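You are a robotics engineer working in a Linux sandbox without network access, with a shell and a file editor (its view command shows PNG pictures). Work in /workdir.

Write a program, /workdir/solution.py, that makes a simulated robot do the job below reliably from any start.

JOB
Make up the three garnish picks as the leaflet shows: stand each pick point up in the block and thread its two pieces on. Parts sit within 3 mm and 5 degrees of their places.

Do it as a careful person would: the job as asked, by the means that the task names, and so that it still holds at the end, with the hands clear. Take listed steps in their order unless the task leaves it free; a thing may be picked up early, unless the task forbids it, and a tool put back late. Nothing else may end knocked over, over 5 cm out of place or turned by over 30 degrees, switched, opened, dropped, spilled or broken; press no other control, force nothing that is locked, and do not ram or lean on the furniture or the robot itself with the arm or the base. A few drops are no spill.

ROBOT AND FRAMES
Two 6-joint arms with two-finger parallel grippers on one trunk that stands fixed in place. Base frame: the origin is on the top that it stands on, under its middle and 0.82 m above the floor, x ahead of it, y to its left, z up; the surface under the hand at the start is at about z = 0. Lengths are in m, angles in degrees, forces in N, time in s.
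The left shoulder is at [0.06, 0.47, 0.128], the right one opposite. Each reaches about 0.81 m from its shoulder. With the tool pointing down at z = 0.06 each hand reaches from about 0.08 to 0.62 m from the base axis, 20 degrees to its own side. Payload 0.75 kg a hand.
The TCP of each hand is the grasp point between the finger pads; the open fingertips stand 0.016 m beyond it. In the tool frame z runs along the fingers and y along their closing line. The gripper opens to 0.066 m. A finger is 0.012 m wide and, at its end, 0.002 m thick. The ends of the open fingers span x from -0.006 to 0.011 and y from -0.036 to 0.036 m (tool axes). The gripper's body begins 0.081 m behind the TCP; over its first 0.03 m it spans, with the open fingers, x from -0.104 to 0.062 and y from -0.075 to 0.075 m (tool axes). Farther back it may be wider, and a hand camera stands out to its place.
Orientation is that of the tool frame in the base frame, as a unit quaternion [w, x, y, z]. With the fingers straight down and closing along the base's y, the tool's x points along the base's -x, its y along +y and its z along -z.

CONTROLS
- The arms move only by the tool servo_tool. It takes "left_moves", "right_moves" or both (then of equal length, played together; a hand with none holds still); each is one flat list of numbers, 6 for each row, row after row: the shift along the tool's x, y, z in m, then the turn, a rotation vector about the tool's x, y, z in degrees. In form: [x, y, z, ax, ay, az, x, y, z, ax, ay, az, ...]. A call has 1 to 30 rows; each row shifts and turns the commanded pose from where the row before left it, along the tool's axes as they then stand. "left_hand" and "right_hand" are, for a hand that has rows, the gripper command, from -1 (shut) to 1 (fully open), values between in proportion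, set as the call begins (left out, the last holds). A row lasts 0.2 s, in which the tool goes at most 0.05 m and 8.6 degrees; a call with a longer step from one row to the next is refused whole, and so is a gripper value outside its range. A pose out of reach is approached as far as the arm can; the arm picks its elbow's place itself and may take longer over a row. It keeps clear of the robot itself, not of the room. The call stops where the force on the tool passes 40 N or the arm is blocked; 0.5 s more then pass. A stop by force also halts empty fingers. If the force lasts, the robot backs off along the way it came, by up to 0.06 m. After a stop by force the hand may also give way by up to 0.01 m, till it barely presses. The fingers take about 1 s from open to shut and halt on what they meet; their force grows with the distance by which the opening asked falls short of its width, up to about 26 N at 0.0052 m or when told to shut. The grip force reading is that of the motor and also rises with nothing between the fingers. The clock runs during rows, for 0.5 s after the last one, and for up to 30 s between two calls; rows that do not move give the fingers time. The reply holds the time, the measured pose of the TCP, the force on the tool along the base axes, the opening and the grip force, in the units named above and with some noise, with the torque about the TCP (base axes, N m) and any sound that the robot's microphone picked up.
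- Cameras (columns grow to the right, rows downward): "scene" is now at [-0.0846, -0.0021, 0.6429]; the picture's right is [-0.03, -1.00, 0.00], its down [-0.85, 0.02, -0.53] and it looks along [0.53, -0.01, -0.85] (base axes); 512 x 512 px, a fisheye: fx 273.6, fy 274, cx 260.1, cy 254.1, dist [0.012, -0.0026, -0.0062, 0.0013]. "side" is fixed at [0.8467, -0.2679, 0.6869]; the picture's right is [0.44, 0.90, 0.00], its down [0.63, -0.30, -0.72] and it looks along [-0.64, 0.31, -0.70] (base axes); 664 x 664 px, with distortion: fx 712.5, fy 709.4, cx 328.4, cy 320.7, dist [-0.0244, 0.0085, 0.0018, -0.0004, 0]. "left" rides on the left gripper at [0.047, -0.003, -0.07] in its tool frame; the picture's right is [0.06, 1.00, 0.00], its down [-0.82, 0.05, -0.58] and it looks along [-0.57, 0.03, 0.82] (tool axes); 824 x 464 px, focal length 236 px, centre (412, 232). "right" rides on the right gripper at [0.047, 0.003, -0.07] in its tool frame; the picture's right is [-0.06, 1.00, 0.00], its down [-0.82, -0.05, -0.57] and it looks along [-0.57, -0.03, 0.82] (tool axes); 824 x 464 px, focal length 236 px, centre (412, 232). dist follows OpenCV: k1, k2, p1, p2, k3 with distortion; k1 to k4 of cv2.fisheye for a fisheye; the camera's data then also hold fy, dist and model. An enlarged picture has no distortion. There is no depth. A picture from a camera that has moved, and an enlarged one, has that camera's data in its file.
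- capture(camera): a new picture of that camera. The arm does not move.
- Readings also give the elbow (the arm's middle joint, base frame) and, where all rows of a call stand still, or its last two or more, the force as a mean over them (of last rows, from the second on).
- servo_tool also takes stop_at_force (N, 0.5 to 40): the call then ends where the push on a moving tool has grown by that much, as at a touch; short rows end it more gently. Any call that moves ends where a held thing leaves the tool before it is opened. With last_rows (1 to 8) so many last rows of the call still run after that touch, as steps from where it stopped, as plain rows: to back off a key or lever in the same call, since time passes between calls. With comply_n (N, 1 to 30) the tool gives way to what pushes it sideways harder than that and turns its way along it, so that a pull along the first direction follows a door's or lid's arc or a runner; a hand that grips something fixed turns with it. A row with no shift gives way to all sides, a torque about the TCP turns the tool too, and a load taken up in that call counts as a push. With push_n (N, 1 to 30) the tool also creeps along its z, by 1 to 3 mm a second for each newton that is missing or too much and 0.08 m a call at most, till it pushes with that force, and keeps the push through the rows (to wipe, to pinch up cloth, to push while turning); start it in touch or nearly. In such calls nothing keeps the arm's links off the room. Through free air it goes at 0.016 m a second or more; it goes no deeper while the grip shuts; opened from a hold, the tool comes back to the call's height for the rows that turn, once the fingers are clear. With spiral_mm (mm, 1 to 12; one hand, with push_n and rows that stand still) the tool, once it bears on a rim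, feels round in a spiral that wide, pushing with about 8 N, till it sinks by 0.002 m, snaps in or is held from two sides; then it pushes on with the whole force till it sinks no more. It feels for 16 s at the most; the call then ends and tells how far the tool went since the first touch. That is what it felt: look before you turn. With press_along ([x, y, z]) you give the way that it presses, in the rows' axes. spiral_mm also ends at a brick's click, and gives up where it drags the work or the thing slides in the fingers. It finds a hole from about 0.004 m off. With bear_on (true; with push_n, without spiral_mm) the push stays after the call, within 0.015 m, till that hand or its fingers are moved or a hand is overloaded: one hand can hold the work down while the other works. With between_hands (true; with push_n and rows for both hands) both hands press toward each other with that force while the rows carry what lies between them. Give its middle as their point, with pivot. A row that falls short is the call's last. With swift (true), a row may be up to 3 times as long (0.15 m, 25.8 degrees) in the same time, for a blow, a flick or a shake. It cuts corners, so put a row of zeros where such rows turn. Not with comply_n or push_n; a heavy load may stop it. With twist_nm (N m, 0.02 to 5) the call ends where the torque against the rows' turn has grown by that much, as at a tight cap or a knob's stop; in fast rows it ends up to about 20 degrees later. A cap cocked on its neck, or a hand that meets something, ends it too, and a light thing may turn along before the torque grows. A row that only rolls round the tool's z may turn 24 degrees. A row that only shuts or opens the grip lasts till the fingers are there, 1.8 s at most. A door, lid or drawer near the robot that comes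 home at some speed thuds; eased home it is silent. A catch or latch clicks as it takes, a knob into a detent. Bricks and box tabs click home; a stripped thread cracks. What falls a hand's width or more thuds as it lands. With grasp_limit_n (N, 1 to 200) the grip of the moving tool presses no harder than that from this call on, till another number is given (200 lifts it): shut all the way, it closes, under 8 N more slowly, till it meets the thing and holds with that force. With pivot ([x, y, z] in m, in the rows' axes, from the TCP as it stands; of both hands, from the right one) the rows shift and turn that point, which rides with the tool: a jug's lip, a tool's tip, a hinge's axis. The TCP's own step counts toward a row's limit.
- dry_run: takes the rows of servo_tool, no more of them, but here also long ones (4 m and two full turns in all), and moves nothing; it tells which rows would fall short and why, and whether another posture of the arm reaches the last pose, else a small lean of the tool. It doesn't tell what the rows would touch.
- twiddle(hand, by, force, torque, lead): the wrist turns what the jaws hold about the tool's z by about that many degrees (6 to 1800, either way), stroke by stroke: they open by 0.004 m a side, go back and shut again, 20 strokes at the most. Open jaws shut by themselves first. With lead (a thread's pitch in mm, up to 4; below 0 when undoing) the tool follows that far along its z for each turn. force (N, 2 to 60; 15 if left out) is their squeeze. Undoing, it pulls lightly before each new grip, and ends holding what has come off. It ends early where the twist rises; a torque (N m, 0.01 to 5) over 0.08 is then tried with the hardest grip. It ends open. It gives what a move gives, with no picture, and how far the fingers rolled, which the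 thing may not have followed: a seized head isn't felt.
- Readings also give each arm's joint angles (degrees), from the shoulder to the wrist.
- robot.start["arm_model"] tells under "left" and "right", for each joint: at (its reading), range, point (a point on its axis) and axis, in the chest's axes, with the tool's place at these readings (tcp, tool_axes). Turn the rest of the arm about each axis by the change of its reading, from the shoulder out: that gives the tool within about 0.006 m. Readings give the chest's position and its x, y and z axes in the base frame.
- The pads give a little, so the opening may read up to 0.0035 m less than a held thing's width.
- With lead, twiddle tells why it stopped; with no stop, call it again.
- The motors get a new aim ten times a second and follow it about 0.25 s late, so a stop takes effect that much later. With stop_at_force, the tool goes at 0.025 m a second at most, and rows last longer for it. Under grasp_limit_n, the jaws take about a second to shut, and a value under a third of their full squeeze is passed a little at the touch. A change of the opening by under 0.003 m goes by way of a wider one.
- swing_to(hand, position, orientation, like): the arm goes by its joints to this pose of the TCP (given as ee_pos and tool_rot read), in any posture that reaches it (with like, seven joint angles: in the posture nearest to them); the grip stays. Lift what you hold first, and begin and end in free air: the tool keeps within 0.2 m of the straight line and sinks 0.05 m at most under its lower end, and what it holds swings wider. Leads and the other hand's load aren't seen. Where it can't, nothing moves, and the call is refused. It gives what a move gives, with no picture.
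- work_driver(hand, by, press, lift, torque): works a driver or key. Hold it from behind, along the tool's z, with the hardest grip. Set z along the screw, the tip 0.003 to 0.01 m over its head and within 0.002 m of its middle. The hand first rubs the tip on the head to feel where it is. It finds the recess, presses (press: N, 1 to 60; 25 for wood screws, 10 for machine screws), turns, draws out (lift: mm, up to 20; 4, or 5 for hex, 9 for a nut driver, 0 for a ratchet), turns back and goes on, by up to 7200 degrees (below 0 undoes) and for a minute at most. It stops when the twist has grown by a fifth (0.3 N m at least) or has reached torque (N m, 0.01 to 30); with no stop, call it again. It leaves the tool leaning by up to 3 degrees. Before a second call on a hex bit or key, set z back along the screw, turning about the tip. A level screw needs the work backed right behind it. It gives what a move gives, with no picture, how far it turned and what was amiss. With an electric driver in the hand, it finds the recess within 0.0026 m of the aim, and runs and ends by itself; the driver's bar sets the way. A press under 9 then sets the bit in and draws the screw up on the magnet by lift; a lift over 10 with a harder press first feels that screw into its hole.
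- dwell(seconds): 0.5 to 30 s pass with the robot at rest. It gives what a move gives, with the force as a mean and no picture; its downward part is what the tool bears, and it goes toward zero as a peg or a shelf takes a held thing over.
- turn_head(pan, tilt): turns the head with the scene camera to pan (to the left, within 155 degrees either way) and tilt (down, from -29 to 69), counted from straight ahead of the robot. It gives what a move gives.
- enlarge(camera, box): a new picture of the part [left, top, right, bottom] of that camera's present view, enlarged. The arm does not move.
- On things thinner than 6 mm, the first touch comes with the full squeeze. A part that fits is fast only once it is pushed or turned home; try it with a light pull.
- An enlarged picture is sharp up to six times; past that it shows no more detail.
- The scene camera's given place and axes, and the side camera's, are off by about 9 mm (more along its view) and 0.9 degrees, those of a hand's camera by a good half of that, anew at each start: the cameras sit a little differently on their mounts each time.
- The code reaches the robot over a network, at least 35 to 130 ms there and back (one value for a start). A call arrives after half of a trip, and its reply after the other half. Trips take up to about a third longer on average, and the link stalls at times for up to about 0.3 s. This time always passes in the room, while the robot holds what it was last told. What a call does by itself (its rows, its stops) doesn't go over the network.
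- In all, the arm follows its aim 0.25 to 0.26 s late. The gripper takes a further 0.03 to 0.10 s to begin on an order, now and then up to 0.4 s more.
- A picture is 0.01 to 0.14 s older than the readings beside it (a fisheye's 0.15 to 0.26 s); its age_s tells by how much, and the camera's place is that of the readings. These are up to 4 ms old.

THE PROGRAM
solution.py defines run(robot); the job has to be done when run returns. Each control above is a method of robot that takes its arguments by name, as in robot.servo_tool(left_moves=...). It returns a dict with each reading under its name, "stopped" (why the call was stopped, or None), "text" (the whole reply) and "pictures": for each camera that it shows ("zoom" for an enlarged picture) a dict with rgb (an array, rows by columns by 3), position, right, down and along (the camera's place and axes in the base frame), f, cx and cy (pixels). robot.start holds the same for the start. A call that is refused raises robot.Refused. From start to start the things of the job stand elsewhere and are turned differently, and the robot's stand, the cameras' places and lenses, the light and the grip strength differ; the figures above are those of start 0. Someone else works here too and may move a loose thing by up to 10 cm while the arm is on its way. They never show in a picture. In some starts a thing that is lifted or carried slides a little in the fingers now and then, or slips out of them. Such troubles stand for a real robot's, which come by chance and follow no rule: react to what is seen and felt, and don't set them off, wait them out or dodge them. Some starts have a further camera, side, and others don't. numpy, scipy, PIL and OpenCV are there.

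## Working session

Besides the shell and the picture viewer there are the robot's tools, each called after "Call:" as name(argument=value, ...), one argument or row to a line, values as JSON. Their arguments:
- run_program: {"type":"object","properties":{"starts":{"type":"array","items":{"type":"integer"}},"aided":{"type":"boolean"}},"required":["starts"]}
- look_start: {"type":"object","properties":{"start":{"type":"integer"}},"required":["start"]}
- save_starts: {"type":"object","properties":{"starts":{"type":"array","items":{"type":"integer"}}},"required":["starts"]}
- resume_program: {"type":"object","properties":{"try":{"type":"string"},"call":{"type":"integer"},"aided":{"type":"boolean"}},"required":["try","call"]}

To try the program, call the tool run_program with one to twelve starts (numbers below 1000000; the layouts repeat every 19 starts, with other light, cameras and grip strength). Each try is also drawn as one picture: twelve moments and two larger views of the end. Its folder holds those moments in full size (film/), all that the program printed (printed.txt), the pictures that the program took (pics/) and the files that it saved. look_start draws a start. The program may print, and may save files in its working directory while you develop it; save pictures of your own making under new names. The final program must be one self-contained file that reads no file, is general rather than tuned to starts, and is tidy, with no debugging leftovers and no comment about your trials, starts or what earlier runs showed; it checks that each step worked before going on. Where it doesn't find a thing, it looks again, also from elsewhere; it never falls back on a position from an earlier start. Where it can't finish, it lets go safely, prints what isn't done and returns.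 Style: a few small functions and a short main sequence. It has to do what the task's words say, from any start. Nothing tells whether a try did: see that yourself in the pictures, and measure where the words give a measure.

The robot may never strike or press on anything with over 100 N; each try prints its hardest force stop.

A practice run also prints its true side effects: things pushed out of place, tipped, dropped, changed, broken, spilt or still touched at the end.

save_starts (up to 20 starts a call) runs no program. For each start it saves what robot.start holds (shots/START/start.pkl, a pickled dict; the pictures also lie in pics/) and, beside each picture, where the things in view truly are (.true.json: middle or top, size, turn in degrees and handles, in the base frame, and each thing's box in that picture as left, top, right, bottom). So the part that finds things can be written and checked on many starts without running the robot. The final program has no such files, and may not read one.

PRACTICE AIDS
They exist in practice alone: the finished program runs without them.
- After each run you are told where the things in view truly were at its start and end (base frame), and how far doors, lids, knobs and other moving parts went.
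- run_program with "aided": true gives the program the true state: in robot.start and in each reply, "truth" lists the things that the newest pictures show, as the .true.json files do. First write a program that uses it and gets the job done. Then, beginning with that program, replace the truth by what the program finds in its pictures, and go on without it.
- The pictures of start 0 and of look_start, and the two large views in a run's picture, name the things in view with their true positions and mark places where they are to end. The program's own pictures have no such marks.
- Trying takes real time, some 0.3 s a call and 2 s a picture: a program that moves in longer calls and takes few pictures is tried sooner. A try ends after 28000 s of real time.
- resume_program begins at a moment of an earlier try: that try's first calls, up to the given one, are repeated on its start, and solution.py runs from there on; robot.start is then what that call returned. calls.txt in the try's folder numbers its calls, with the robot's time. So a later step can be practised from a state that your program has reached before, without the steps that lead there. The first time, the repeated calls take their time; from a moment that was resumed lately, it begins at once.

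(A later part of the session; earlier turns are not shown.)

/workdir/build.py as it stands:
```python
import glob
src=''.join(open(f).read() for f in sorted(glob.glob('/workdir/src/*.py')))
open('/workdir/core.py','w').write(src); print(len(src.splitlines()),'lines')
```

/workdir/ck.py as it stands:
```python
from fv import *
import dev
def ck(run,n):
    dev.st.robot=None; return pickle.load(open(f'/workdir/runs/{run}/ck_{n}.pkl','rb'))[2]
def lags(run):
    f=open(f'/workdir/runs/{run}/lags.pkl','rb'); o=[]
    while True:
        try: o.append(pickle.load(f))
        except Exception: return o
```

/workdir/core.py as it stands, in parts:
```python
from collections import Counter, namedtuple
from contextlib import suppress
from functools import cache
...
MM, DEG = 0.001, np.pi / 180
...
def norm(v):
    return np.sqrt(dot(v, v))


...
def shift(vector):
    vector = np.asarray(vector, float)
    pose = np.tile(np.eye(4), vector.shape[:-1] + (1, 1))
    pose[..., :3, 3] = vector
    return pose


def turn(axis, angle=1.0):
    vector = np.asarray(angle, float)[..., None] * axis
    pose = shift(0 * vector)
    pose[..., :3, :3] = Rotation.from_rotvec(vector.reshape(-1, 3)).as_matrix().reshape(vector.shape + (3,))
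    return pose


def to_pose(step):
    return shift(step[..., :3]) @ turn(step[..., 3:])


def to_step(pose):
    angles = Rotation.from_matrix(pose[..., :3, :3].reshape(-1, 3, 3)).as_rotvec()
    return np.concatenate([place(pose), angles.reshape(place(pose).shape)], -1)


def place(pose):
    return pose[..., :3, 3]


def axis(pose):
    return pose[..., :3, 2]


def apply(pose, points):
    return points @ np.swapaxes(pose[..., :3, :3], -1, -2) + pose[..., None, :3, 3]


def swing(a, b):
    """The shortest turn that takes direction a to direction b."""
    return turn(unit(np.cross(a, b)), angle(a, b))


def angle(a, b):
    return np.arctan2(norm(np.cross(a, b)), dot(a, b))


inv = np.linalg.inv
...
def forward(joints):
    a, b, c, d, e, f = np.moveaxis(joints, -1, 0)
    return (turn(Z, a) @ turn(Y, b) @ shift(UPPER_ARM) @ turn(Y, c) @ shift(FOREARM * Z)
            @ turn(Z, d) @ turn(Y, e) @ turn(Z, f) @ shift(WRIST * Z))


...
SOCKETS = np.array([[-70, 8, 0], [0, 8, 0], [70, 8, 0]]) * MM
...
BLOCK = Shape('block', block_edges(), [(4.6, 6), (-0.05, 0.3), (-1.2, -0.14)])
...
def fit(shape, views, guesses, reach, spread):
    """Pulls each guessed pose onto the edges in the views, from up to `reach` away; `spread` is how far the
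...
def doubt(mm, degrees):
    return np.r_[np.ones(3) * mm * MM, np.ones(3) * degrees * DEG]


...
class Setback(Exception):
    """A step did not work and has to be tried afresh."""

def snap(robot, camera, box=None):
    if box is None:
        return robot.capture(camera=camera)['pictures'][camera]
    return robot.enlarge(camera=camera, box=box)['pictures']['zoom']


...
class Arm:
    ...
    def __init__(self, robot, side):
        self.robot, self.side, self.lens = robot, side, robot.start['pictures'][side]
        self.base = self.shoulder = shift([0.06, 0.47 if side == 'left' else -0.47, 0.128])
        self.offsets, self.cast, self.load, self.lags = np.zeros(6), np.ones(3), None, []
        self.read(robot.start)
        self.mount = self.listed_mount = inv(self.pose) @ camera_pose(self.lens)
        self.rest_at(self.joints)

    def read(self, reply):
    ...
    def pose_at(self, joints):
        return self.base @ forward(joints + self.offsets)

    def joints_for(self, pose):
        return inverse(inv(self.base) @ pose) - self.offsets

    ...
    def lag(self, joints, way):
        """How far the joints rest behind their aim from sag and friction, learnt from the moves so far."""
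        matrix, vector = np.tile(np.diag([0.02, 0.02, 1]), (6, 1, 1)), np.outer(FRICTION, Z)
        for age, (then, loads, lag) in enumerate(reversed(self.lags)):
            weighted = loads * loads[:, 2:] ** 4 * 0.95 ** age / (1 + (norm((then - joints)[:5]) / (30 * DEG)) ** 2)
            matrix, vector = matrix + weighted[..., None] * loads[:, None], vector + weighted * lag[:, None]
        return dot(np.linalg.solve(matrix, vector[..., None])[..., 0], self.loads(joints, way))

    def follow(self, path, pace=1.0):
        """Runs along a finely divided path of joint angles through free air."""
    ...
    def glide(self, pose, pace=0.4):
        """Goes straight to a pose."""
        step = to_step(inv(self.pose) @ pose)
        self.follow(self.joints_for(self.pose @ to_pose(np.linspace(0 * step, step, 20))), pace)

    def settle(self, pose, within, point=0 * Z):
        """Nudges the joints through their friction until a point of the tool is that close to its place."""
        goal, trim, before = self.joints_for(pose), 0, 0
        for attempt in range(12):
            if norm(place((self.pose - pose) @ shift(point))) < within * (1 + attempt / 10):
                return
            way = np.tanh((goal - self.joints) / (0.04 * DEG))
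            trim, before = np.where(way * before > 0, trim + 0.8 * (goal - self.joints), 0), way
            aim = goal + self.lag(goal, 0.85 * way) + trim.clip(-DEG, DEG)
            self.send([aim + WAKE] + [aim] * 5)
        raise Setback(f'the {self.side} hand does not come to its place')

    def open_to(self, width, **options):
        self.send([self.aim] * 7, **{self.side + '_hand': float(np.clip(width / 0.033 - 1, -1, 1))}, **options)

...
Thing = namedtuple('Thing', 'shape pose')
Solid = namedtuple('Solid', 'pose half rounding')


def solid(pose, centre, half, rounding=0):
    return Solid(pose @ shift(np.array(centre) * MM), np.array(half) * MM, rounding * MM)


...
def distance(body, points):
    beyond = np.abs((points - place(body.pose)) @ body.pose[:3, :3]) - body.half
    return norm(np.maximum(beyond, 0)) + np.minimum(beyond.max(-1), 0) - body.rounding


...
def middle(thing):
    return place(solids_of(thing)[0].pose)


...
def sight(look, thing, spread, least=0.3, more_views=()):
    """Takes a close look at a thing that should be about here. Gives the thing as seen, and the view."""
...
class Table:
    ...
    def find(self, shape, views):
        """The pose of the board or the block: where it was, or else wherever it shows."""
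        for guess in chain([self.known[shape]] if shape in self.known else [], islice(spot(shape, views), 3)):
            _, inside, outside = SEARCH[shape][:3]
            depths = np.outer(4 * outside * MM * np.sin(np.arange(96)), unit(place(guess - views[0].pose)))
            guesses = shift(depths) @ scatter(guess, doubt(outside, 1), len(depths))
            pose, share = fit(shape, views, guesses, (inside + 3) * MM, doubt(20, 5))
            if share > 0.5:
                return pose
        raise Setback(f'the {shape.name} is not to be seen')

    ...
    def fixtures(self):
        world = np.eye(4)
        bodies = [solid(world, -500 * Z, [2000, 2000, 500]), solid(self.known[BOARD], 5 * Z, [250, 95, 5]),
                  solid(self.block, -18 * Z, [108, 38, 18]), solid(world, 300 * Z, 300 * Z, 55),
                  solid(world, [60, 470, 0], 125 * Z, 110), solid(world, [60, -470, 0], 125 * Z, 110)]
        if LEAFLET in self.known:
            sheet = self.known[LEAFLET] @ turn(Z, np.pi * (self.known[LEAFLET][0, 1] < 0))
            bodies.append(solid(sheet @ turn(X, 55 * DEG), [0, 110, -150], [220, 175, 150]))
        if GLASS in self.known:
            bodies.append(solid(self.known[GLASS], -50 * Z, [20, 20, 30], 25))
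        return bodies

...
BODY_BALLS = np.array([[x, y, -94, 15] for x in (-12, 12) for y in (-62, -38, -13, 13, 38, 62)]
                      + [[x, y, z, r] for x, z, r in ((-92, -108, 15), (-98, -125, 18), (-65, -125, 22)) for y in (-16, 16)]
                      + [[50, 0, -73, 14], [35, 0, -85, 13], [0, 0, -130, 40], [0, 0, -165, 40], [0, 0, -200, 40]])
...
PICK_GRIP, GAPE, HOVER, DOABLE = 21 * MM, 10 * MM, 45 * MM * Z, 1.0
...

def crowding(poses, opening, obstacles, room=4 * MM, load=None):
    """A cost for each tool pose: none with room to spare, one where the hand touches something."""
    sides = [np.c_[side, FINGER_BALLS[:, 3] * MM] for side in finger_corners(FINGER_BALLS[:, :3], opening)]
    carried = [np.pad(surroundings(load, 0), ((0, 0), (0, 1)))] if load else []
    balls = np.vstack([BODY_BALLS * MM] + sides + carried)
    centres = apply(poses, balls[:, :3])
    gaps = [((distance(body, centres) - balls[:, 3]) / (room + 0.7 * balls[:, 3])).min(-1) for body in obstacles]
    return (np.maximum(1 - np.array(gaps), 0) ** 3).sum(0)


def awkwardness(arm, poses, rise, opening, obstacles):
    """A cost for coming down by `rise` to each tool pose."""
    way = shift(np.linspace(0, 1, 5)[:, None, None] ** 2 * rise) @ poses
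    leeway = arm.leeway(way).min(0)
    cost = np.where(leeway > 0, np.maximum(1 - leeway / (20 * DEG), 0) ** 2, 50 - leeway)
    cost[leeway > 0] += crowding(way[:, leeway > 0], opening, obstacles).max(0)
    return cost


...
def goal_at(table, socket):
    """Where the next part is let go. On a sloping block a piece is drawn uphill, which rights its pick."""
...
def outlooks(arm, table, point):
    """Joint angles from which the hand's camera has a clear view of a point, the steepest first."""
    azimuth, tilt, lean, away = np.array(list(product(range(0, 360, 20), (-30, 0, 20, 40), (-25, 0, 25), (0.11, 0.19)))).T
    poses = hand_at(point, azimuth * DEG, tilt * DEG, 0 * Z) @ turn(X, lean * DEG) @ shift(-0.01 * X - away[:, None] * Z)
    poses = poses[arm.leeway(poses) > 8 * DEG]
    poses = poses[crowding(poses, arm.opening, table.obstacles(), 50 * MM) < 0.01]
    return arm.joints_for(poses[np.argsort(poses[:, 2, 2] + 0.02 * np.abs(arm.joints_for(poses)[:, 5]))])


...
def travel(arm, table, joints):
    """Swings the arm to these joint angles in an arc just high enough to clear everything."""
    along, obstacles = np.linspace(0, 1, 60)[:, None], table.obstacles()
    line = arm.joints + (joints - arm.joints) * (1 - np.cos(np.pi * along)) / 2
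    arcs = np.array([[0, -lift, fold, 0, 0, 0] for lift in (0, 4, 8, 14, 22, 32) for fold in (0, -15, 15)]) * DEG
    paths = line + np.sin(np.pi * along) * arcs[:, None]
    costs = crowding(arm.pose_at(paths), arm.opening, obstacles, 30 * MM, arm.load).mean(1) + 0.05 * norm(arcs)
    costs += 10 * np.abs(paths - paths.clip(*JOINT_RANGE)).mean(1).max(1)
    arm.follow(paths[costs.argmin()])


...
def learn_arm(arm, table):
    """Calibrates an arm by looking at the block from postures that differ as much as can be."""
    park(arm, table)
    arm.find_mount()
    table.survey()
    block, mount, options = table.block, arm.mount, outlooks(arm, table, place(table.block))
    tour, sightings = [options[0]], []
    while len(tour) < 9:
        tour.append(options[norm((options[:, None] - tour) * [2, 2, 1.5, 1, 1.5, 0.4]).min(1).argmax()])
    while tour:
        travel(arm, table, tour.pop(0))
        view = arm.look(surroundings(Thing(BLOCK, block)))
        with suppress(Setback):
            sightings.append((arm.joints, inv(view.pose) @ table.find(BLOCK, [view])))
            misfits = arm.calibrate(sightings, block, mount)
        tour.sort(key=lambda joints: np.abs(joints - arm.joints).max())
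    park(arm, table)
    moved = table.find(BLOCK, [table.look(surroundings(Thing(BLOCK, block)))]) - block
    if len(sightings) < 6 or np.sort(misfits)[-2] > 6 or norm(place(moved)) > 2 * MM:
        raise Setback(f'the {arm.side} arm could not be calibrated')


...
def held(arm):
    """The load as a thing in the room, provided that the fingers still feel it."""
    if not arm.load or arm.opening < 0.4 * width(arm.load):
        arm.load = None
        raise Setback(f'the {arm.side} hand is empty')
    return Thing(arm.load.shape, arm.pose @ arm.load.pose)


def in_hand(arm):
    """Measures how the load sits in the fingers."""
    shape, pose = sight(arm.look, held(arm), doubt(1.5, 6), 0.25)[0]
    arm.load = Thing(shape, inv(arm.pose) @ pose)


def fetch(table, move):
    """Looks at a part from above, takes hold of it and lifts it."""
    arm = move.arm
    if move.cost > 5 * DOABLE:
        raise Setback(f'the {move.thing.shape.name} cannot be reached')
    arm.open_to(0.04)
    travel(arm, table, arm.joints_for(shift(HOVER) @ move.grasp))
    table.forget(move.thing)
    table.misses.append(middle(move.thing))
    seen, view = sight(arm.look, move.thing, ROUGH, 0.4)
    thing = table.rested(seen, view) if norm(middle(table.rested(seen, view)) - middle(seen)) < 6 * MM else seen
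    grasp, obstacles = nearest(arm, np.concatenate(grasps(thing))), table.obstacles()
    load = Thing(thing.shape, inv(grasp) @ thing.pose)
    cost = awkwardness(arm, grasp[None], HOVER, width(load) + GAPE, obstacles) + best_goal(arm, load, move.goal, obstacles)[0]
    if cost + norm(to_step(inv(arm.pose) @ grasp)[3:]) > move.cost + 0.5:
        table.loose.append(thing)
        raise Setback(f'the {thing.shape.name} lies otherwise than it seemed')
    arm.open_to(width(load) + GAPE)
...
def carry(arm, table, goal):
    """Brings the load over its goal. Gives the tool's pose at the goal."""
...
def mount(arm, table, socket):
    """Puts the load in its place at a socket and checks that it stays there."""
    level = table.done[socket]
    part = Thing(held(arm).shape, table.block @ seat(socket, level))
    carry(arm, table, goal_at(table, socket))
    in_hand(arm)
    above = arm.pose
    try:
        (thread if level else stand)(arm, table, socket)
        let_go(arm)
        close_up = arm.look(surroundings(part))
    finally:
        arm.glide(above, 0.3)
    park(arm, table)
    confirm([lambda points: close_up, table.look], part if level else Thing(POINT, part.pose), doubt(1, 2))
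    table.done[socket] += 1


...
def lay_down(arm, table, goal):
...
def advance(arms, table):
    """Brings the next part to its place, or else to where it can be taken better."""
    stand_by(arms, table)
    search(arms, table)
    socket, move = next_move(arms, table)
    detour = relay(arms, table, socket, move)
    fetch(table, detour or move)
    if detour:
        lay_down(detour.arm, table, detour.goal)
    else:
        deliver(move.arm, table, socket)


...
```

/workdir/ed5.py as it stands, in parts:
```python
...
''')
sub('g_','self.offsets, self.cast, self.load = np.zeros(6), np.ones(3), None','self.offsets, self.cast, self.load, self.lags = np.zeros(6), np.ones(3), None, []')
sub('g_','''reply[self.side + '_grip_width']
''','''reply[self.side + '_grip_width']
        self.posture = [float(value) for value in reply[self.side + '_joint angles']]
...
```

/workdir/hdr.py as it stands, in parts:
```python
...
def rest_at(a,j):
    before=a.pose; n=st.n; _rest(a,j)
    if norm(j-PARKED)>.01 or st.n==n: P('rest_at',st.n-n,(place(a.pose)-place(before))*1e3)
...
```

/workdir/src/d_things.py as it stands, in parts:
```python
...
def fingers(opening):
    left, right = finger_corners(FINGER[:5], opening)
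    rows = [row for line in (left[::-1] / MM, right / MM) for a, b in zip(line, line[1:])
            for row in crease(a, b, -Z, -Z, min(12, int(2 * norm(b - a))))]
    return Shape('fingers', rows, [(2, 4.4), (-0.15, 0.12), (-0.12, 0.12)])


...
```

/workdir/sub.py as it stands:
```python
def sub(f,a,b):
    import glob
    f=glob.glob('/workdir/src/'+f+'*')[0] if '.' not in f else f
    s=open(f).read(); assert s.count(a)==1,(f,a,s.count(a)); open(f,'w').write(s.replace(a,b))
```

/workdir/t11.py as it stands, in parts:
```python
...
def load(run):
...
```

```bash
cd /workdir && cat > ed7.py <<'EOF'
from sub import sub
# block aliasing
sub('h_','''            pose, share = fit(shape, views, guesses, (inside + 3) * MM, doubt(20, 5))
''','''            pose, share = fit(shape, views, guesses, (inside + 3) * MM, doubt(20, 5))
            if shape is BLOCK:  # Its outline also matches one socket along.
                pose, share = fit(shape, views, pose @ shift(SOCKETS[[1, 0, 2]] * X), 2 * MM, doubt(100, 5))
''')
sub('j_','''    if len(sightings) < 6 or np.sort(misfits)[-2] > 6 or norm(place(moved)) > 2 * MM:
''','''    if len(sightings) < 6 or np.sort(misfits)[-2] > 6 or norm(place(moved)) > 2 * MM:
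''')
# in-hand margin
sub('j_','''def in_hand(arm):
    """Measures how the load sits in the fingers."""
    shape, pose = sight(arm.look, held(arm), doubt(1.5, 6), 0.25)[0]
    arm.load = Thing(shape, inv(arm.pose) @ pose)
''','''def in_hand(arm, margin=0.05):
    """Measures how the load sits in the fingers. It counts as having slid if that explains the view better."""
    (shape, pose), view = sight(arm.look, held(arm), doubt(1.5, 6), 0.25)
    before, now = (fit(shape, [view], each[None], 0, doubt(0.01, 0.01))[1] for each in (held(arm).pose, pose))
    if now > before + margin:
        arm.load = Thing(shape, inv(arm.pose) @ pose)
''')
# own body in the frame of the readings
sub('h_',"Solid = namedtuple('Solid', 'pose half rounding')","Solid = namedtuple('Solid', 'pose half rounding own', defaults=[False])")
sub('h_','''def solid(pose, centre, half, rounding=0):
    return Solid(pose @ shift(np.array(centre) * MM), np.array(half) * MM, rounding * MM)
''','''def solid(pose, centre, half, rounding=0, own=False):
    return Solid(pose @ shift(np.array(centre) * MM), np.array(half) * MM, rounding * MM, own)
''')
sub('h_','''solid(world, 300 * Z, 300 * Z, 55),
                  solid(world, [60, 470, 0], 125 * Z, 110), solid(world, [60, -470, 0], 125 * Z, 110)]
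''','''solid(world, 300 * Z, 300 * Z, 55, own=True)]
        bodies += [solid(world, [60, y, 0], 125 * Z, 110, own=True) for y in (470, -470)]
''')
sub('i_','def crowding(poses, opening, obstacles, room=4 * MM, load=None):','def crowding(arm, poses, opening, obstacles, room=4 * MM, load=None):')
sub('i_','''    centres = apply(poses, balls[:, :3])
    gaps = [((distance(body, centres) - balls[:, 3]) / (room + 0.7 * balls[:, 3])).min(-1) for body in obstacles]
''','''    # The robot keeps clear of its own body by its readings.
    centres = [apply(each, balls[:, :3]) for each in (poses, arm.shoulder @ forward(arm.joints_for(poses)))]
    gaps = [((distance(body, centres[body.own]) - radii) / (room + 0.7 * radii)).min(-1) for body in obstacles]
''')
sub('i_','''    balls = np.vstack([BODY_BALLS * MM] + sides + carried)
''','''    balls = np.vstack([BODY_BALLS * MM] + sides + carried)
    radii = balls[:, 3]
''')
sub('i_','''    cost[leeway > 0] += crowding(way[:, leeway > 0], opening, obstacles).max(0)
''','''    cost[leeway > 0] += crowding(arm, way[:, leeway > 0], opening, obstacles).max(0)
    for failure in arm.failures:
        cost += 0.4 * np.exp(-norm(to_step(inv(failure) @ poses) / doubt(30, 40)) ** 2)
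''')
sub('i_','crowding(poses, arm.opening','crowding(arm, poses, arm.opening')
sub('j_','crowding(arm.pose_at(paths)','crowding(arm, arm.pose_at(paths)')
sub('g_','''        self.offsets, self.cast, self.load, self.lags = np.zeros(6), np.ones(3), None, []
''','''        self.offsets, self.cast, self.load = np.zeros(6), np.ones(3), None
        self.lags, self.failures = [], []
''')
# failures
sub('g_','''def snap(robot''','''@contextmanager
def blaming(record, suspect):
    """Notes the suspect if the step fails, so that the next try goes another way."""
    try:
        yield
    except Setback:
        record.append(suspect)
        raise


def snap(robot''')
sub('a_','import suppress','import contextmanager, suppress')
sub('j_','''    table.misses.append(middle(move.thing))
''','')
sub('j_','''    in_hand(arm)
    table.misses.pop()
''','''    in_hand(arm, margin=0)
''')
sub('j_','''    fetch(table, detour or move)
    if detour:
        lay_down(detour.arm, table, detour.goal)
''','''    move = detour or move
    with blaming(table.misses, middle(move.thing)), blaming(move.arm.failures, move.grasp):
        fetch(table, move)
    if detour:
        lay_down(move.arm, table, move.goal)
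''')
sub('j_','''    if move.cost > 5 * DOABLE:
        raise Setback(f'the {move.thing.shape.name} cannot be reached')
    arm.open_to(0.04)''','''    arm.open_to(0.04)''')
sub('j_','''    move = detour or move
''','''    move = detour or move
    if move.cost > 5 * DOABLE:
        raise Setback(f'the {move.thing.shape.name} cannot be reached')
''')
sub('j_','''    carry(arm, table, goal_at(table, socket))
    in_hand(arm)
    above = arm.pose
    try:
        (thread if level else stand)(arm, table, socket)
''','''    pose = carry(arm, table, goal_at(table, socket))
    above = arm.pose
    try:
        with blaming(arm.failures, pose):
            in_hand(arm)
            (thread if level else stand)(arm, table, socket)
''')
# glide and settle
sub('g_','''        step = to_step(inv(self.pose) @ pose)
        self.follow(self.joints_for(self.pose @ to_pose(np.linspace(0 * step, step, 20))), pace)
''','''        for _ in range(2):
            step = to_step(inv(self.pose) @ pose)
            self.follow(self.joints_for(self.pose @ to_pose(np.linspace(0 * step, step, 20))), pace)
            if norm(place(self.pose - pose)) < 8 * MM:
                return
            self.lags.pop()
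            self.rest_at(self.joints)
        raise Setback(f'the {self.side} hand is held up on its way')
''')
sub('g_','''        goal, trim, before = self.joints_for(pose), 0, 0
''','''        goal, trim, before, gain = self.joints_for(pose), 0, 0, 0.85
''')
sub('g_','''            trim, before = np.where''','''            gain = np.where(way * before < -0.9, 0.75 * gain, gain)
            trim, before = np.where''')
sub('g_','self.lag(goal, 0.85 * way)','self.lag(goal, gain * way)')
sub('g_','''        raise Setback(f'the {self.side} hand does not come to its place')''','''        self.rest_at(self.joints)
        raise Setback(f'the {self.side} hand does not come to its place')''')
EOF
python ed7.py; python build.py; cat > endq.py <<'EOF'
"""endq.py RUNPREFIX: end truth in the block frame (aided runs)"""
from ck import *
for r in sorted(glob.glob('runs/%s*/end.pkl'%sys.argv[1])):
    run=r.split('/')[1]; T=pickle.load(open(r,'rb'))
    n=max(int(f.split('_')[-1][:-4]) for f in glob.glob(f'runs/{run}/ck_*')); arms,t=ck(run,n)
    b=[x for x in T if x['name']=='pick block']
    if not b: continue
    b=b[0]; B=shift(b['centre'])@swing(Z,axis(t.block))@turn(Z,b['yaw']*DEG)@shift(.0186*Z); o=[]
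    for x in T:
        p=apply(inv(B),np.array([x['centre']]))[0]; k=norm((SOCKETS-p)[:,:2]).argmin(); e=(p-SOCKETS[k])*1e3
        if norm(e[:2])<7 and e[2]>0: o.append((k,e[2],'%s%.1f/%d'%(x['name'].split()[-1][0],norm(e[:2]),x.get('tilt',0))))
    print(run[9:],b.get('tilt',0),'%.1f'%(angle(axis(t.block),Z)/DEG),*[x[2] for x in sorted(o)])
EOF
python endq.py 025; grep -n "NEXT\|glide" runs/025_start62/log.txt | grep -A7 "NEXT 2 . *[a-z]* \(on\|gr\)" | cut -c1-90
```

```text
1143 lines
58 8 8.4 o0.2/8 p0.0/8 o1.2/8 c1.5/8 p0.2/8 c0.6/8 o2.6/9 p1.3/9 o1.3/9
60 1 0.8 o1.2/1 p1.1/1 o0.7/1 c1.3/1 p0.3/1 c0.3/1 o1.6/1 p1.0/1 o1.9/1
61 4 3.8 p1.2/4 c1.1/4 p0.7/4 p0.3/4
62 8 8.6 o0.5/9 p0.8/8 o0.5/9 c0.5/9 p1.1/9 c0.6/9 o3.8/12 p2.5/12 o4.4/12
65 0 0.4 p0.6/0 p1.3/0 p1.2/0
66 0 0.0 o1.4/0 p0.0/0 o2.2/0 c0.0/0 p0.0/0 c1.0/0 o1.0/0 p1.0/0 o1.1/0
68 0 0.1 o0.4/0 p0.4/0 o1.8/0 c0.5/0 p0.5/0 c1.1/0 o1.1/0 p0.3/0 o1.3/180
71 0 0.4 o1.0/0 p0.3/0 o0.3/0 c1.7/0 p0.3/0 c1.3/0 o0.9/180 p0.9/0 o1.5/0
72 0 0.0 o1.4/0 p1.1/0 o0.3/0 c2.1/0 p0.8/0 c2.1/0 o1.9/0 p0.9/0 o0.8/0
77 8 8.4 o2.1/10 p1.4/10 o3.2/10 c2.5/9 p1.2/9 c2.0/9 o2.7/12 p2.3/12 o3.5/12
81 8 8.4 o1.7/10 p0.9/10 o1.3/10 c2.6/12 p2.2/12 c3.6/12 o3.1/10 p1.7/10 o2.7/10
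96 0 0.5 o1.8/0 p0.3/0 o1.0/0 c1.0/0 p0.5/0 c1.7/0 o0.9/0 p0.3/0 o1.2/0
156:[268 582] NEXT 2 right onion 0.21 [ 0.32 -0.24  0.01] 20
161:[273 601] glide [ 0.04 -0.43 -1.55] [-0.16  0.03 -0.13]
163:[274 604] glide [ 0.42 -0.34 -0.19] [-0.07 -0.02  0.01]
166:[277 612] glide [-0.12  0.05 -0.43] [-0.12  0.16 -0.05]
174:[283 622] glide [ 1.34 -0.73  0.16] [-0.09  0.01  0.06]
176:[289 634] glide [-1.16 -0.03  1.74] [ 0.05 -0.2   0.05]
179:[291 640] glide [-0.1  -0.28 -0.13] [-0.06  0.02  0.05]
181:[294 647] glide [-0.68  0.46 -4.25] [-0.22  0.1  -0.03]
--
212:[338 723] NEXT 2 left green olive 0.01 [0.28 0.12 0.02] 10
217:[343 742] glide [ 0.86 -0.18  1.3 ] [-0.04 -0.15 -0.14]
219:[344 745] glide [ 0.58 -0.28 -0.2 ] [-0.03 -0.16  0.15]
222:[347 753] glide [-0.91  1.27 -0.19] [ 0.03 -0.06 -0.12]
230:[353 762] glide [-0.74  0.06  0.32] [-0.11  0.07  0.13]
232:[356 770] glide [-0.43  1.96 -1.76] [-0.44  0.07  0.27]
235:[358 774] glide [ 0.46  0.24 -0.47] [-0.19 -0.05  0.1 ]
237:[361 780] glide [-1.09  0.86  0.8 ] [0.15 0.25 0.  ]
```

```bash
cd /workdir && ls && cat hdr.py && wc -l src/*.py core.py && cat build.py
```

```text
__pycache__
an1.py
an2.py
an3.py
bench1.py
build.py
ck.py
col.py
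core.py
dev.py
dimfit.py
dry.py
dv.py
ed1.py
ed2.py
ed3.py
ed4.py
ed5.py
ed6.py
ed7.py
endq.py
fitk.py
fv.py
geo1.py
geo2.py
geo3.py
hdr.py
kin.py
lag2.py
lagfit.py
lg.py
mon.sh
mon.txt
mont.py
o1.txt
o2.txt
offl.py
pics
pv.py
refit.py
runs
seg.sh
shares.py
shots
solution.py
src
st.py
start0
sub.py
t1.py
t10.py
t11.py
t12.py
t13.py
t14.py
t15.py
t16.py
t17.py
t18.py
t19.py
t2.py
t20.py
t21.py
t3.py
t4.py
t5.py
t6.py
t7.py
t8.py
t9.py
v
import sys; sys.path.insert(0,'/workdir')
import dev, core; from dev import P,st,d,truth
dev.install()
from core import *
import pickle,time,resource,traceback
dev.after(Arm,'calibrate',lambda r,a,*k: len(r)>7 and P('cal',r,d(a.shoulder,a.base),a.offsets/DEG))
dev.after(Arm,'settle',lambda r,a,p,*k: P('settle',(place(a.pose)-place(p))*1e3,d(p,a.pose)[3:]))
dev.after(Arm,'glide',lambda r,a,p,*k: P('glide',(place(a.pose)-place(p))*1e3,d(p,a.pose)[3:]))
dev.after(Arm,'open_to',lambda r,a,w,**k: P('open %.1f -> %.1f'%(w*1e3,a.opening*1e3)))
_lags=open('lags.pkl','wb')
dev.after(Arm,'follow',lambda r,a,path,*k: (pickle.dump((st.n,a.side,path[[0,-1]],a.aim,a.joints,a.lags[-1],k),_lags),_lags.flush()))
dev.after(core,'next_move',lambda r,*a: P('NEXT',r[0],r[1].arm.side,r[1].thing.shape.name,'%.2f'%r[1].cost,place(r[1].thing.pose),None if r[1].grasp is None else round(np.arcsin(-r[1].grasp[2,0])/DEG)))
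dev.after(core,'relay',lambda r,*a: r and P('RELAY',r.arm.side,'%.2f'%r.cost))
dev.after(core,'carry',lambda r,a,*k: P('carry tilt %.0f'%(angle(axis(r),-Z)/DEG),a.joints/DEG))
dev.after(core,'stand',lambda r,a,t,k: P('STOOD',place(inv(t.block@seat(k,0))@a.pose@a.load.pose)*1e3))
dev.after(core,'in_hand',lambda r,a: P('load',place(a.load.pose)*1e3,axis(a.load.pose)))
_adv=core.advance
def advance(arms,table):
    dev.save(table.done,arms,table); _adv(arms,table)
core.advance=advance
def full(robot):
    try: core.run(robot)
    except Exception: P('CRASH',traceback.format_exc()); raise
    robot.capture(camera='scene'); pickle.dump(st.truth,open('end.pkl','wb'))
    P('END cpu %.0f'%time.process_time(),'MB',resource.getrusage(0).ru_maxrss//1024)
_rest=Arm.rest_at
def rest_at(a,j):
    before=a.pose; n=st.n; _rest(a,j)
    if norm(j-PARKED)>.01 or st.n==n: P('rest_at',st.n-n,(place(a.pose)-place(before))*1e3)
Arm.rest_at=rest_at
    73 src/a_geo.py
    26 src/b_kin.py
    85 src/c_shape.py
    51 src/d_things.py
   106 src/e_fit.py
    33 src/f_spot.py
   181 src/g_arm.py
   190 src/h_table.py
   152 src/i_plan.py
   246 src/j_skill.py
  1143 core.py
  2286 total
import glob
src=''.join(open(f).read() for f in sorted(glob.glob('/workdir/src/*.py')))
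open('/workdir/core.py','w').write(src); print(len(src.splitlines()),'lines')
```

```bash
cd /workdir && cat src/a_*.py src/b_*.py src/c_*.py src/d_*.py
```

```text
from collections import Counter, namedtuple
from contextlib import contextmanager, suppress
from functools import cache
from itertools import chain, islice, permutations, product

import cv2
import numpy as np
from scipy.optimize import least_squares
from scipy.spatial.transform import Rotation

MM, DEG = 0.001, np.pi / 180
X, Y, Z = np.eye(3)


# ---- Geometry: poses are 4 x 4 matrices, and every helper also takes stacks of them ----

def norm(v):
    return np.sqrt(dot(v, v))


def dot(a, b):
    return np.einsum('...i,...i->...', a, b)


def unit(v):
    return v / (norm(v)[..., None] + 1e-12)


def shift(vector):
    vector = np.asarray(vector, float)
    pose = np.tile(np.eye(4), vector.shape[:-1] + (1, 1))
    pose[..., :3, 3] = vector
    return pose


def turn(axis, angle=1.0):
    vector = np.asarray(angle, float)[..., None] * axis
    pose = shift(0 * vector)
    pose[..., :3, :3] = Rotation.from_rotvec(vector.reshape(-1, 3)).as_matrix().reshape(vector.shape + (3,))
    return pose


def to_pose(step):
    return shift(step[..., :3]) @ turn(step[..., 3:])


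def to_step(pose):
    angles = Rotation.from_matrix(pose[..., :3, :3].reshape(-1, 3, 3)).as_rotvec()
    return np.concatenate([place(pose), angles.reshape(place(pose).shape)], -1)


def place(pose):
    return pose[..., :3, 3]


def axis(pose):
    return pose[..., :3, 2]


def apply(pose, points):
    return points @ np.swapaxes(pose[..., :3, :3], -1, -2) + pose[..., None, :3, 3]


def swing(a, b):
    """The shortest turn that takes direction a to direction b."""
    return turn(unit(np.cross(a, b)), angle(a, b))


def angle(a, b):
    return np.arctan2(norm(np.cross(a, b)), dot(a, b))


inv = np.linalg.inv


# ---- Kinematics of an arm, from its shoulder ----

UPPER_ARM, FOREARM, WRIST = np.array([0.05955, 0, 0.3]), 0.3, 0.1997
JOINT_RANGE = np.array([[-168, -98, 17, -165, 14, -168], [168, 66, 172, 165, 122, 168]]) * DEG
FRICTION = np.array([0.25, 0.55, 0.35, 0.1, 0.1, 0.2]) * DEG
WAKE = np.array([0, 0, 0, 0, 0, 2]) * DEG  # A roll that makes the motors heed a very small change of aim.
PARKED = np.array([0, -30, 100, 0, 110, 0]) * DEG


def forward(joints):
    a, b, c, d, e, f = np.moveaxis(joints, -1, 0)
    return (turn(Z, a) @ turn(Y, b) @ shift(UPPER_ARM) @ turn(Y, c) @ shift(FOREARM * Z)
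            @ turn(Z, d) @ turn(Y, e) @ turn(Z, f) @ shift(WRIST * Z))


def inverse(pose):
    x, y, z = np.moveaxis(place(pose) - WRIST * axis(pose), -1, 0)
    span, upper, kink = np.sqrt(x * x + y * y + z * z), norm(UPPER_ARM), angle(UPPER_ARM, Z)
    rise = np.arccos(np.clip((upper ** 2 + span ** 2 - FOREARM ** 2) / (2 * upper * span), -1, 1))
    bend = np.arccos(np.clip((span ** 2 - upper ** 2 - FOREARM ** 2) / (2 * upper * FOREARM), -1, 1))
    a, b, c = np.arctan2(y, x), np.arctan2(np.hypot(x, y), z) - rise - kink, bend + kink
    rest = turn(Y, -b - c) @ turn(Z, -a) @ pose
    return np.stack([a, b, c, np.arctan2(rest[..., 1, 2], rest[..., 0, 2]), angle(axis(rest), Z),
                     np.arctan2(rest[..., 2, 1], -rest[..., 2, 0])], -1)


# ---- Shapes: what the things look like, as edges in their own frame and a colour ----

def crease(start, end, face, other_face, count, rounding=0.0):
    """Rows of point, tangent, the two faces that meet there and the rounding of the edge."""
    start, end = np.array(start, float), np.array(end, float)
    return [np.r_[start + t * (end - start), (end - start) / count, face, other_face, r]
            for t, r in zip((np.arange(count) + 1) / (count + 1), np.broadcast_to(rounding, count))]


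def polygon(corners, count, face=Z):
    return [row for a, b in zip(corners, np.roll(corners, -1, 0)) for row in crease(a, b, face, face, count)]


def rectangle(middle, half_x, half_y):
    return np.array(middle) + np.array([[1, 1, 0], [-1, 1, 0], [-1, -1, 0], [1, -1, 0]]) * [half_x, half_y, 0]


def circle(count):
    return turn(Z, np.arange(count) * 2 * np.pi / count)[:, :3, 0]


def box(half_x, half_y, height, rounding, count):
    rows, corners = [], rectangle(rounding * Z, half_x - rounding, half_y - rounding)
    for a, b in zip(corners, np.roll(corners, -1, 0)):
        wall, up = np.cross(unit(b - a), Z), (height - 2 * rounding) * Z
        rows += crease(a, b, wall, -Z, count, rounding) + crease(b + up, a + up, wall, Z, count, rounding)
        rows += crease(b, b + up, wall, unit(b - a), round(height / 3), rounding)
    return rows


def rim(radius, height, face, count, slope=None):
    """A round edge on a flat face: of a hole, or, given the slope of the wall, of a solid."""
    way = 2 * np.pi * radius / count * (-1 if slope is None else 1)
    return [np.r_[radius * out + height * face, way * np.cross(face, out), face,
                  0.9 * face if slope is None else unit(out + slope * face), 0] for out in circle(count)]


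class Shape:
    """Edges come in mm. Colour is a range of log green, log red/green and log blue/green."""

    inset = 0.4 * MM, 1.5 * MM

    def __init__(self, name, creases, colour, contrast=0.15, inner=1.0):
        rows = np.array(creases)
        self.name, self.colour, self.contrast, self.inner = name, np.array(colour, np.float32).T, contrast, inner
        self.points, self.tangents, self.rounding = rows[:, :3] * MM, rows[:, 3:6] * MM, rows[:, 12] * MM
        self.faces, self.bounds = (rows[:, 6:9], rows[:, 9:12]), (self.points.min(0), self.points.max(0))

    def likeness(self, rgb):
        colours = np.log(rgb) @ np.float32([[0, 1, 0], [1, -1, -1], [0, 0, 1]])
        outside = (colours - np.clip(colours, *self.colour)) / np.float32([0.3, 0.08, 0.08])
        return np.exp(-dot(outside, outside))

    def outline(self, eyes):
        """For each eye: edge points, their outward normals, seen lengths, and which lie inside the silhouette."""
        sight = unit(eyes[:, None] - self.points)
        front, other = (dot(sight, face) > 0 for face in self.faces)
        across = np.cross(self.tangents, sight) * np.where(front, 1, -1)[..., None]
        inner = front & other & (dot(*self.faces) < 0.99)
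        bulge = unit(np.where(inner[..., None], sum(self.faces), across)) * self.rounding[:, None]
        return self.points + bulge, unit(across), norm(across) * np.where(inner, self.inner, front | other), inner


class Piece(Shape):
    """A barrel with two flat ends and a hole along z."""

    inset = 2.3 * MM, 2.3 * MM

    def __init__(self, name, radius, half, colour, contrast, end=6.3, hole=4):
        tall = half / np.sqrt(1 - (end / radius) ** 2)
        slope = half / end * (radius / tall) ** 2
        ends = [row for up in (Z, -Z) for row in rim(end, half, up, 20, slope) + rim(hole, half, up, 16)]
        super().__init__(name, ends, colour, contrast)
        self.radius, self.half, self.radii = radius * MM, half * MM, np.array([radius, radius, tall]) * MM
        self.bounds = np.outer([-1, 1], [radius, radius, half]) * MM

    def outline(self, eyes):
        far = norm(eyes / self.radii)[:, None, None]
        ball = apply(swing(Z, eyes / self.radii), circle(40) * np.sqrt(np.abs(1 - far ** -2)) + Z / far)
        points = ball * self.radii
        lengths = norm(points - np.roll(points, 1, 1)) * (np.abs(points[..., 2]) < self.half)
        wall = points, unit(ball / self.radii), lengths, lengths < 0
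        return [np.concatenate(pair, 1) for pair in zip(super().outline(eyes), wall)]


def block_edges():
    rows = []
    for x, y, _ in SOCKETS / MM:
        rows += polygon(rectangle([x, y, 0], 9.4, 9.4), 6) + polygon(rectangle([x, y, 0], 6.4, 6.4)[::-1], 4)
        rows += polygon(rectangle([x, -25, 0.35], 31, 8), 7)
    return rows


def shaft_edges(start):
    rows, tip = [], PICK_LENGTH / MM * Z
    for side in (X, -X):
        rows += crease(start * Z, tip - 9 * Z, side, -side, 20, 1.4)
        rows += 2 * crease(tip - 9 * Z, tip, side, -side, 5, np.linspace(1.25, 0.45, 5))
        rows += 2 * crease(tip - side, tip + side, np.cross(Z, side), np.cross(Z, side), 1)
    return rows


def finger_corners(corners, opening):
    """The given corners of one finger (mm), for both fingers in the tool frame."""
    return [(corners * MM + opening / 2 * Y) * [1, side, 1] for side in (1, -1)]


def fingers(opening):
    left, right = finger_corners(FINGER[:5], opening)
    rows = [row for line in (left[::-1] / MM, right / MM) for a, b in zip(line, line[1:])
            for row in crease(a, b, -Z, -Z, min(12, int(2 * norm(b - a))))]
    return Shape('fingers', rows, [(2, 4.4), (-0.15, 0.12), (-0.12, 0.12)])


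SOCKETS = np.array([[-70, 8, 0], [0, 8, 0], [70, 8, 0]]) * MM
SOCKET_DEPTH, BLOCK_HEIGHT, BOARD_HEIGHT, HANDLE, PICK_LENGTH = np.array([16, 36, 10, 26, 104]) * MM
FINGER = np.array([[-27.2, 7.05, -53.3], [-2.2, 0, 15.7], [7.7, 0, 15.7], [7.7, 1.37, 15.7], [17.1, 22.9, -31.8],
                   [18.7, 5.7, -38.3], [-27, 30, -53]])
KNUCKLE = np.array([[x, y, z] for x, z in ((19, -37), (26, -45), (27, -58), (15, -78), (-30, -78), (-28, -56))
                    for y in (6.8, 45)])

BLOCK = Shape('block', block_edges(), [(4.6, 6), (-0.05, 0.3), (-1.2, -0.14)])
BOARD = Shape('board', box(250, 95, 10, 1, 16), [(3.5, 6), (-1.5, -0.22), (-0.1, 0.25)], inner=0)
BAMBOO = [(3.4, 6), (-0.12, 0.28), (-0.6, -0.16)]
PICK = Shape('pick', box(5.9, 5.9, HANDLE / MM, 1, 5) + shaft_edges(HANDLE / MM), BAMBOO, 0.08, inner=0.3)
POINT = Shape("pick's point", shaft_edges(62), BAMBOO, 0.08)
GREEN = Piece('green olive', 10.2, 13.1, [(2, 6), (-0.25, 0.03), (-3, -0.35)], 0.12)
BLACK = Piece('black olive', 9.8, 12, [(2, 4.4), (-0.1, 0.35), (0, 0.15)], 0.12)
CHERRY = Piece('cherry', 11, 10, [(2, 6), (0.5, 3), (-0.1, 0.35)], 0.12)
ONION = Piece('onion', 10.5, 9.75, [(3.9, 6), (-0.02, 0.09), (-0.35, -0.16)], 0.06)
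LEAFLET = Shape('leaflet', [row for x in (-138, 0, 138) for row in polygon(rectangle([x, 0, 0], 60, 23), 12)],
                [(2, 4.7), (0.11, 0.5), (-0.3, -0.1)])
GLASS = Shape('glass', polygon(41 * circle(48), 1) + polygon(39 * circle(48)[::-1], 1),
              [(2, 4.75), (-0.1, 0.1), (-0.1, 0.1)])
```

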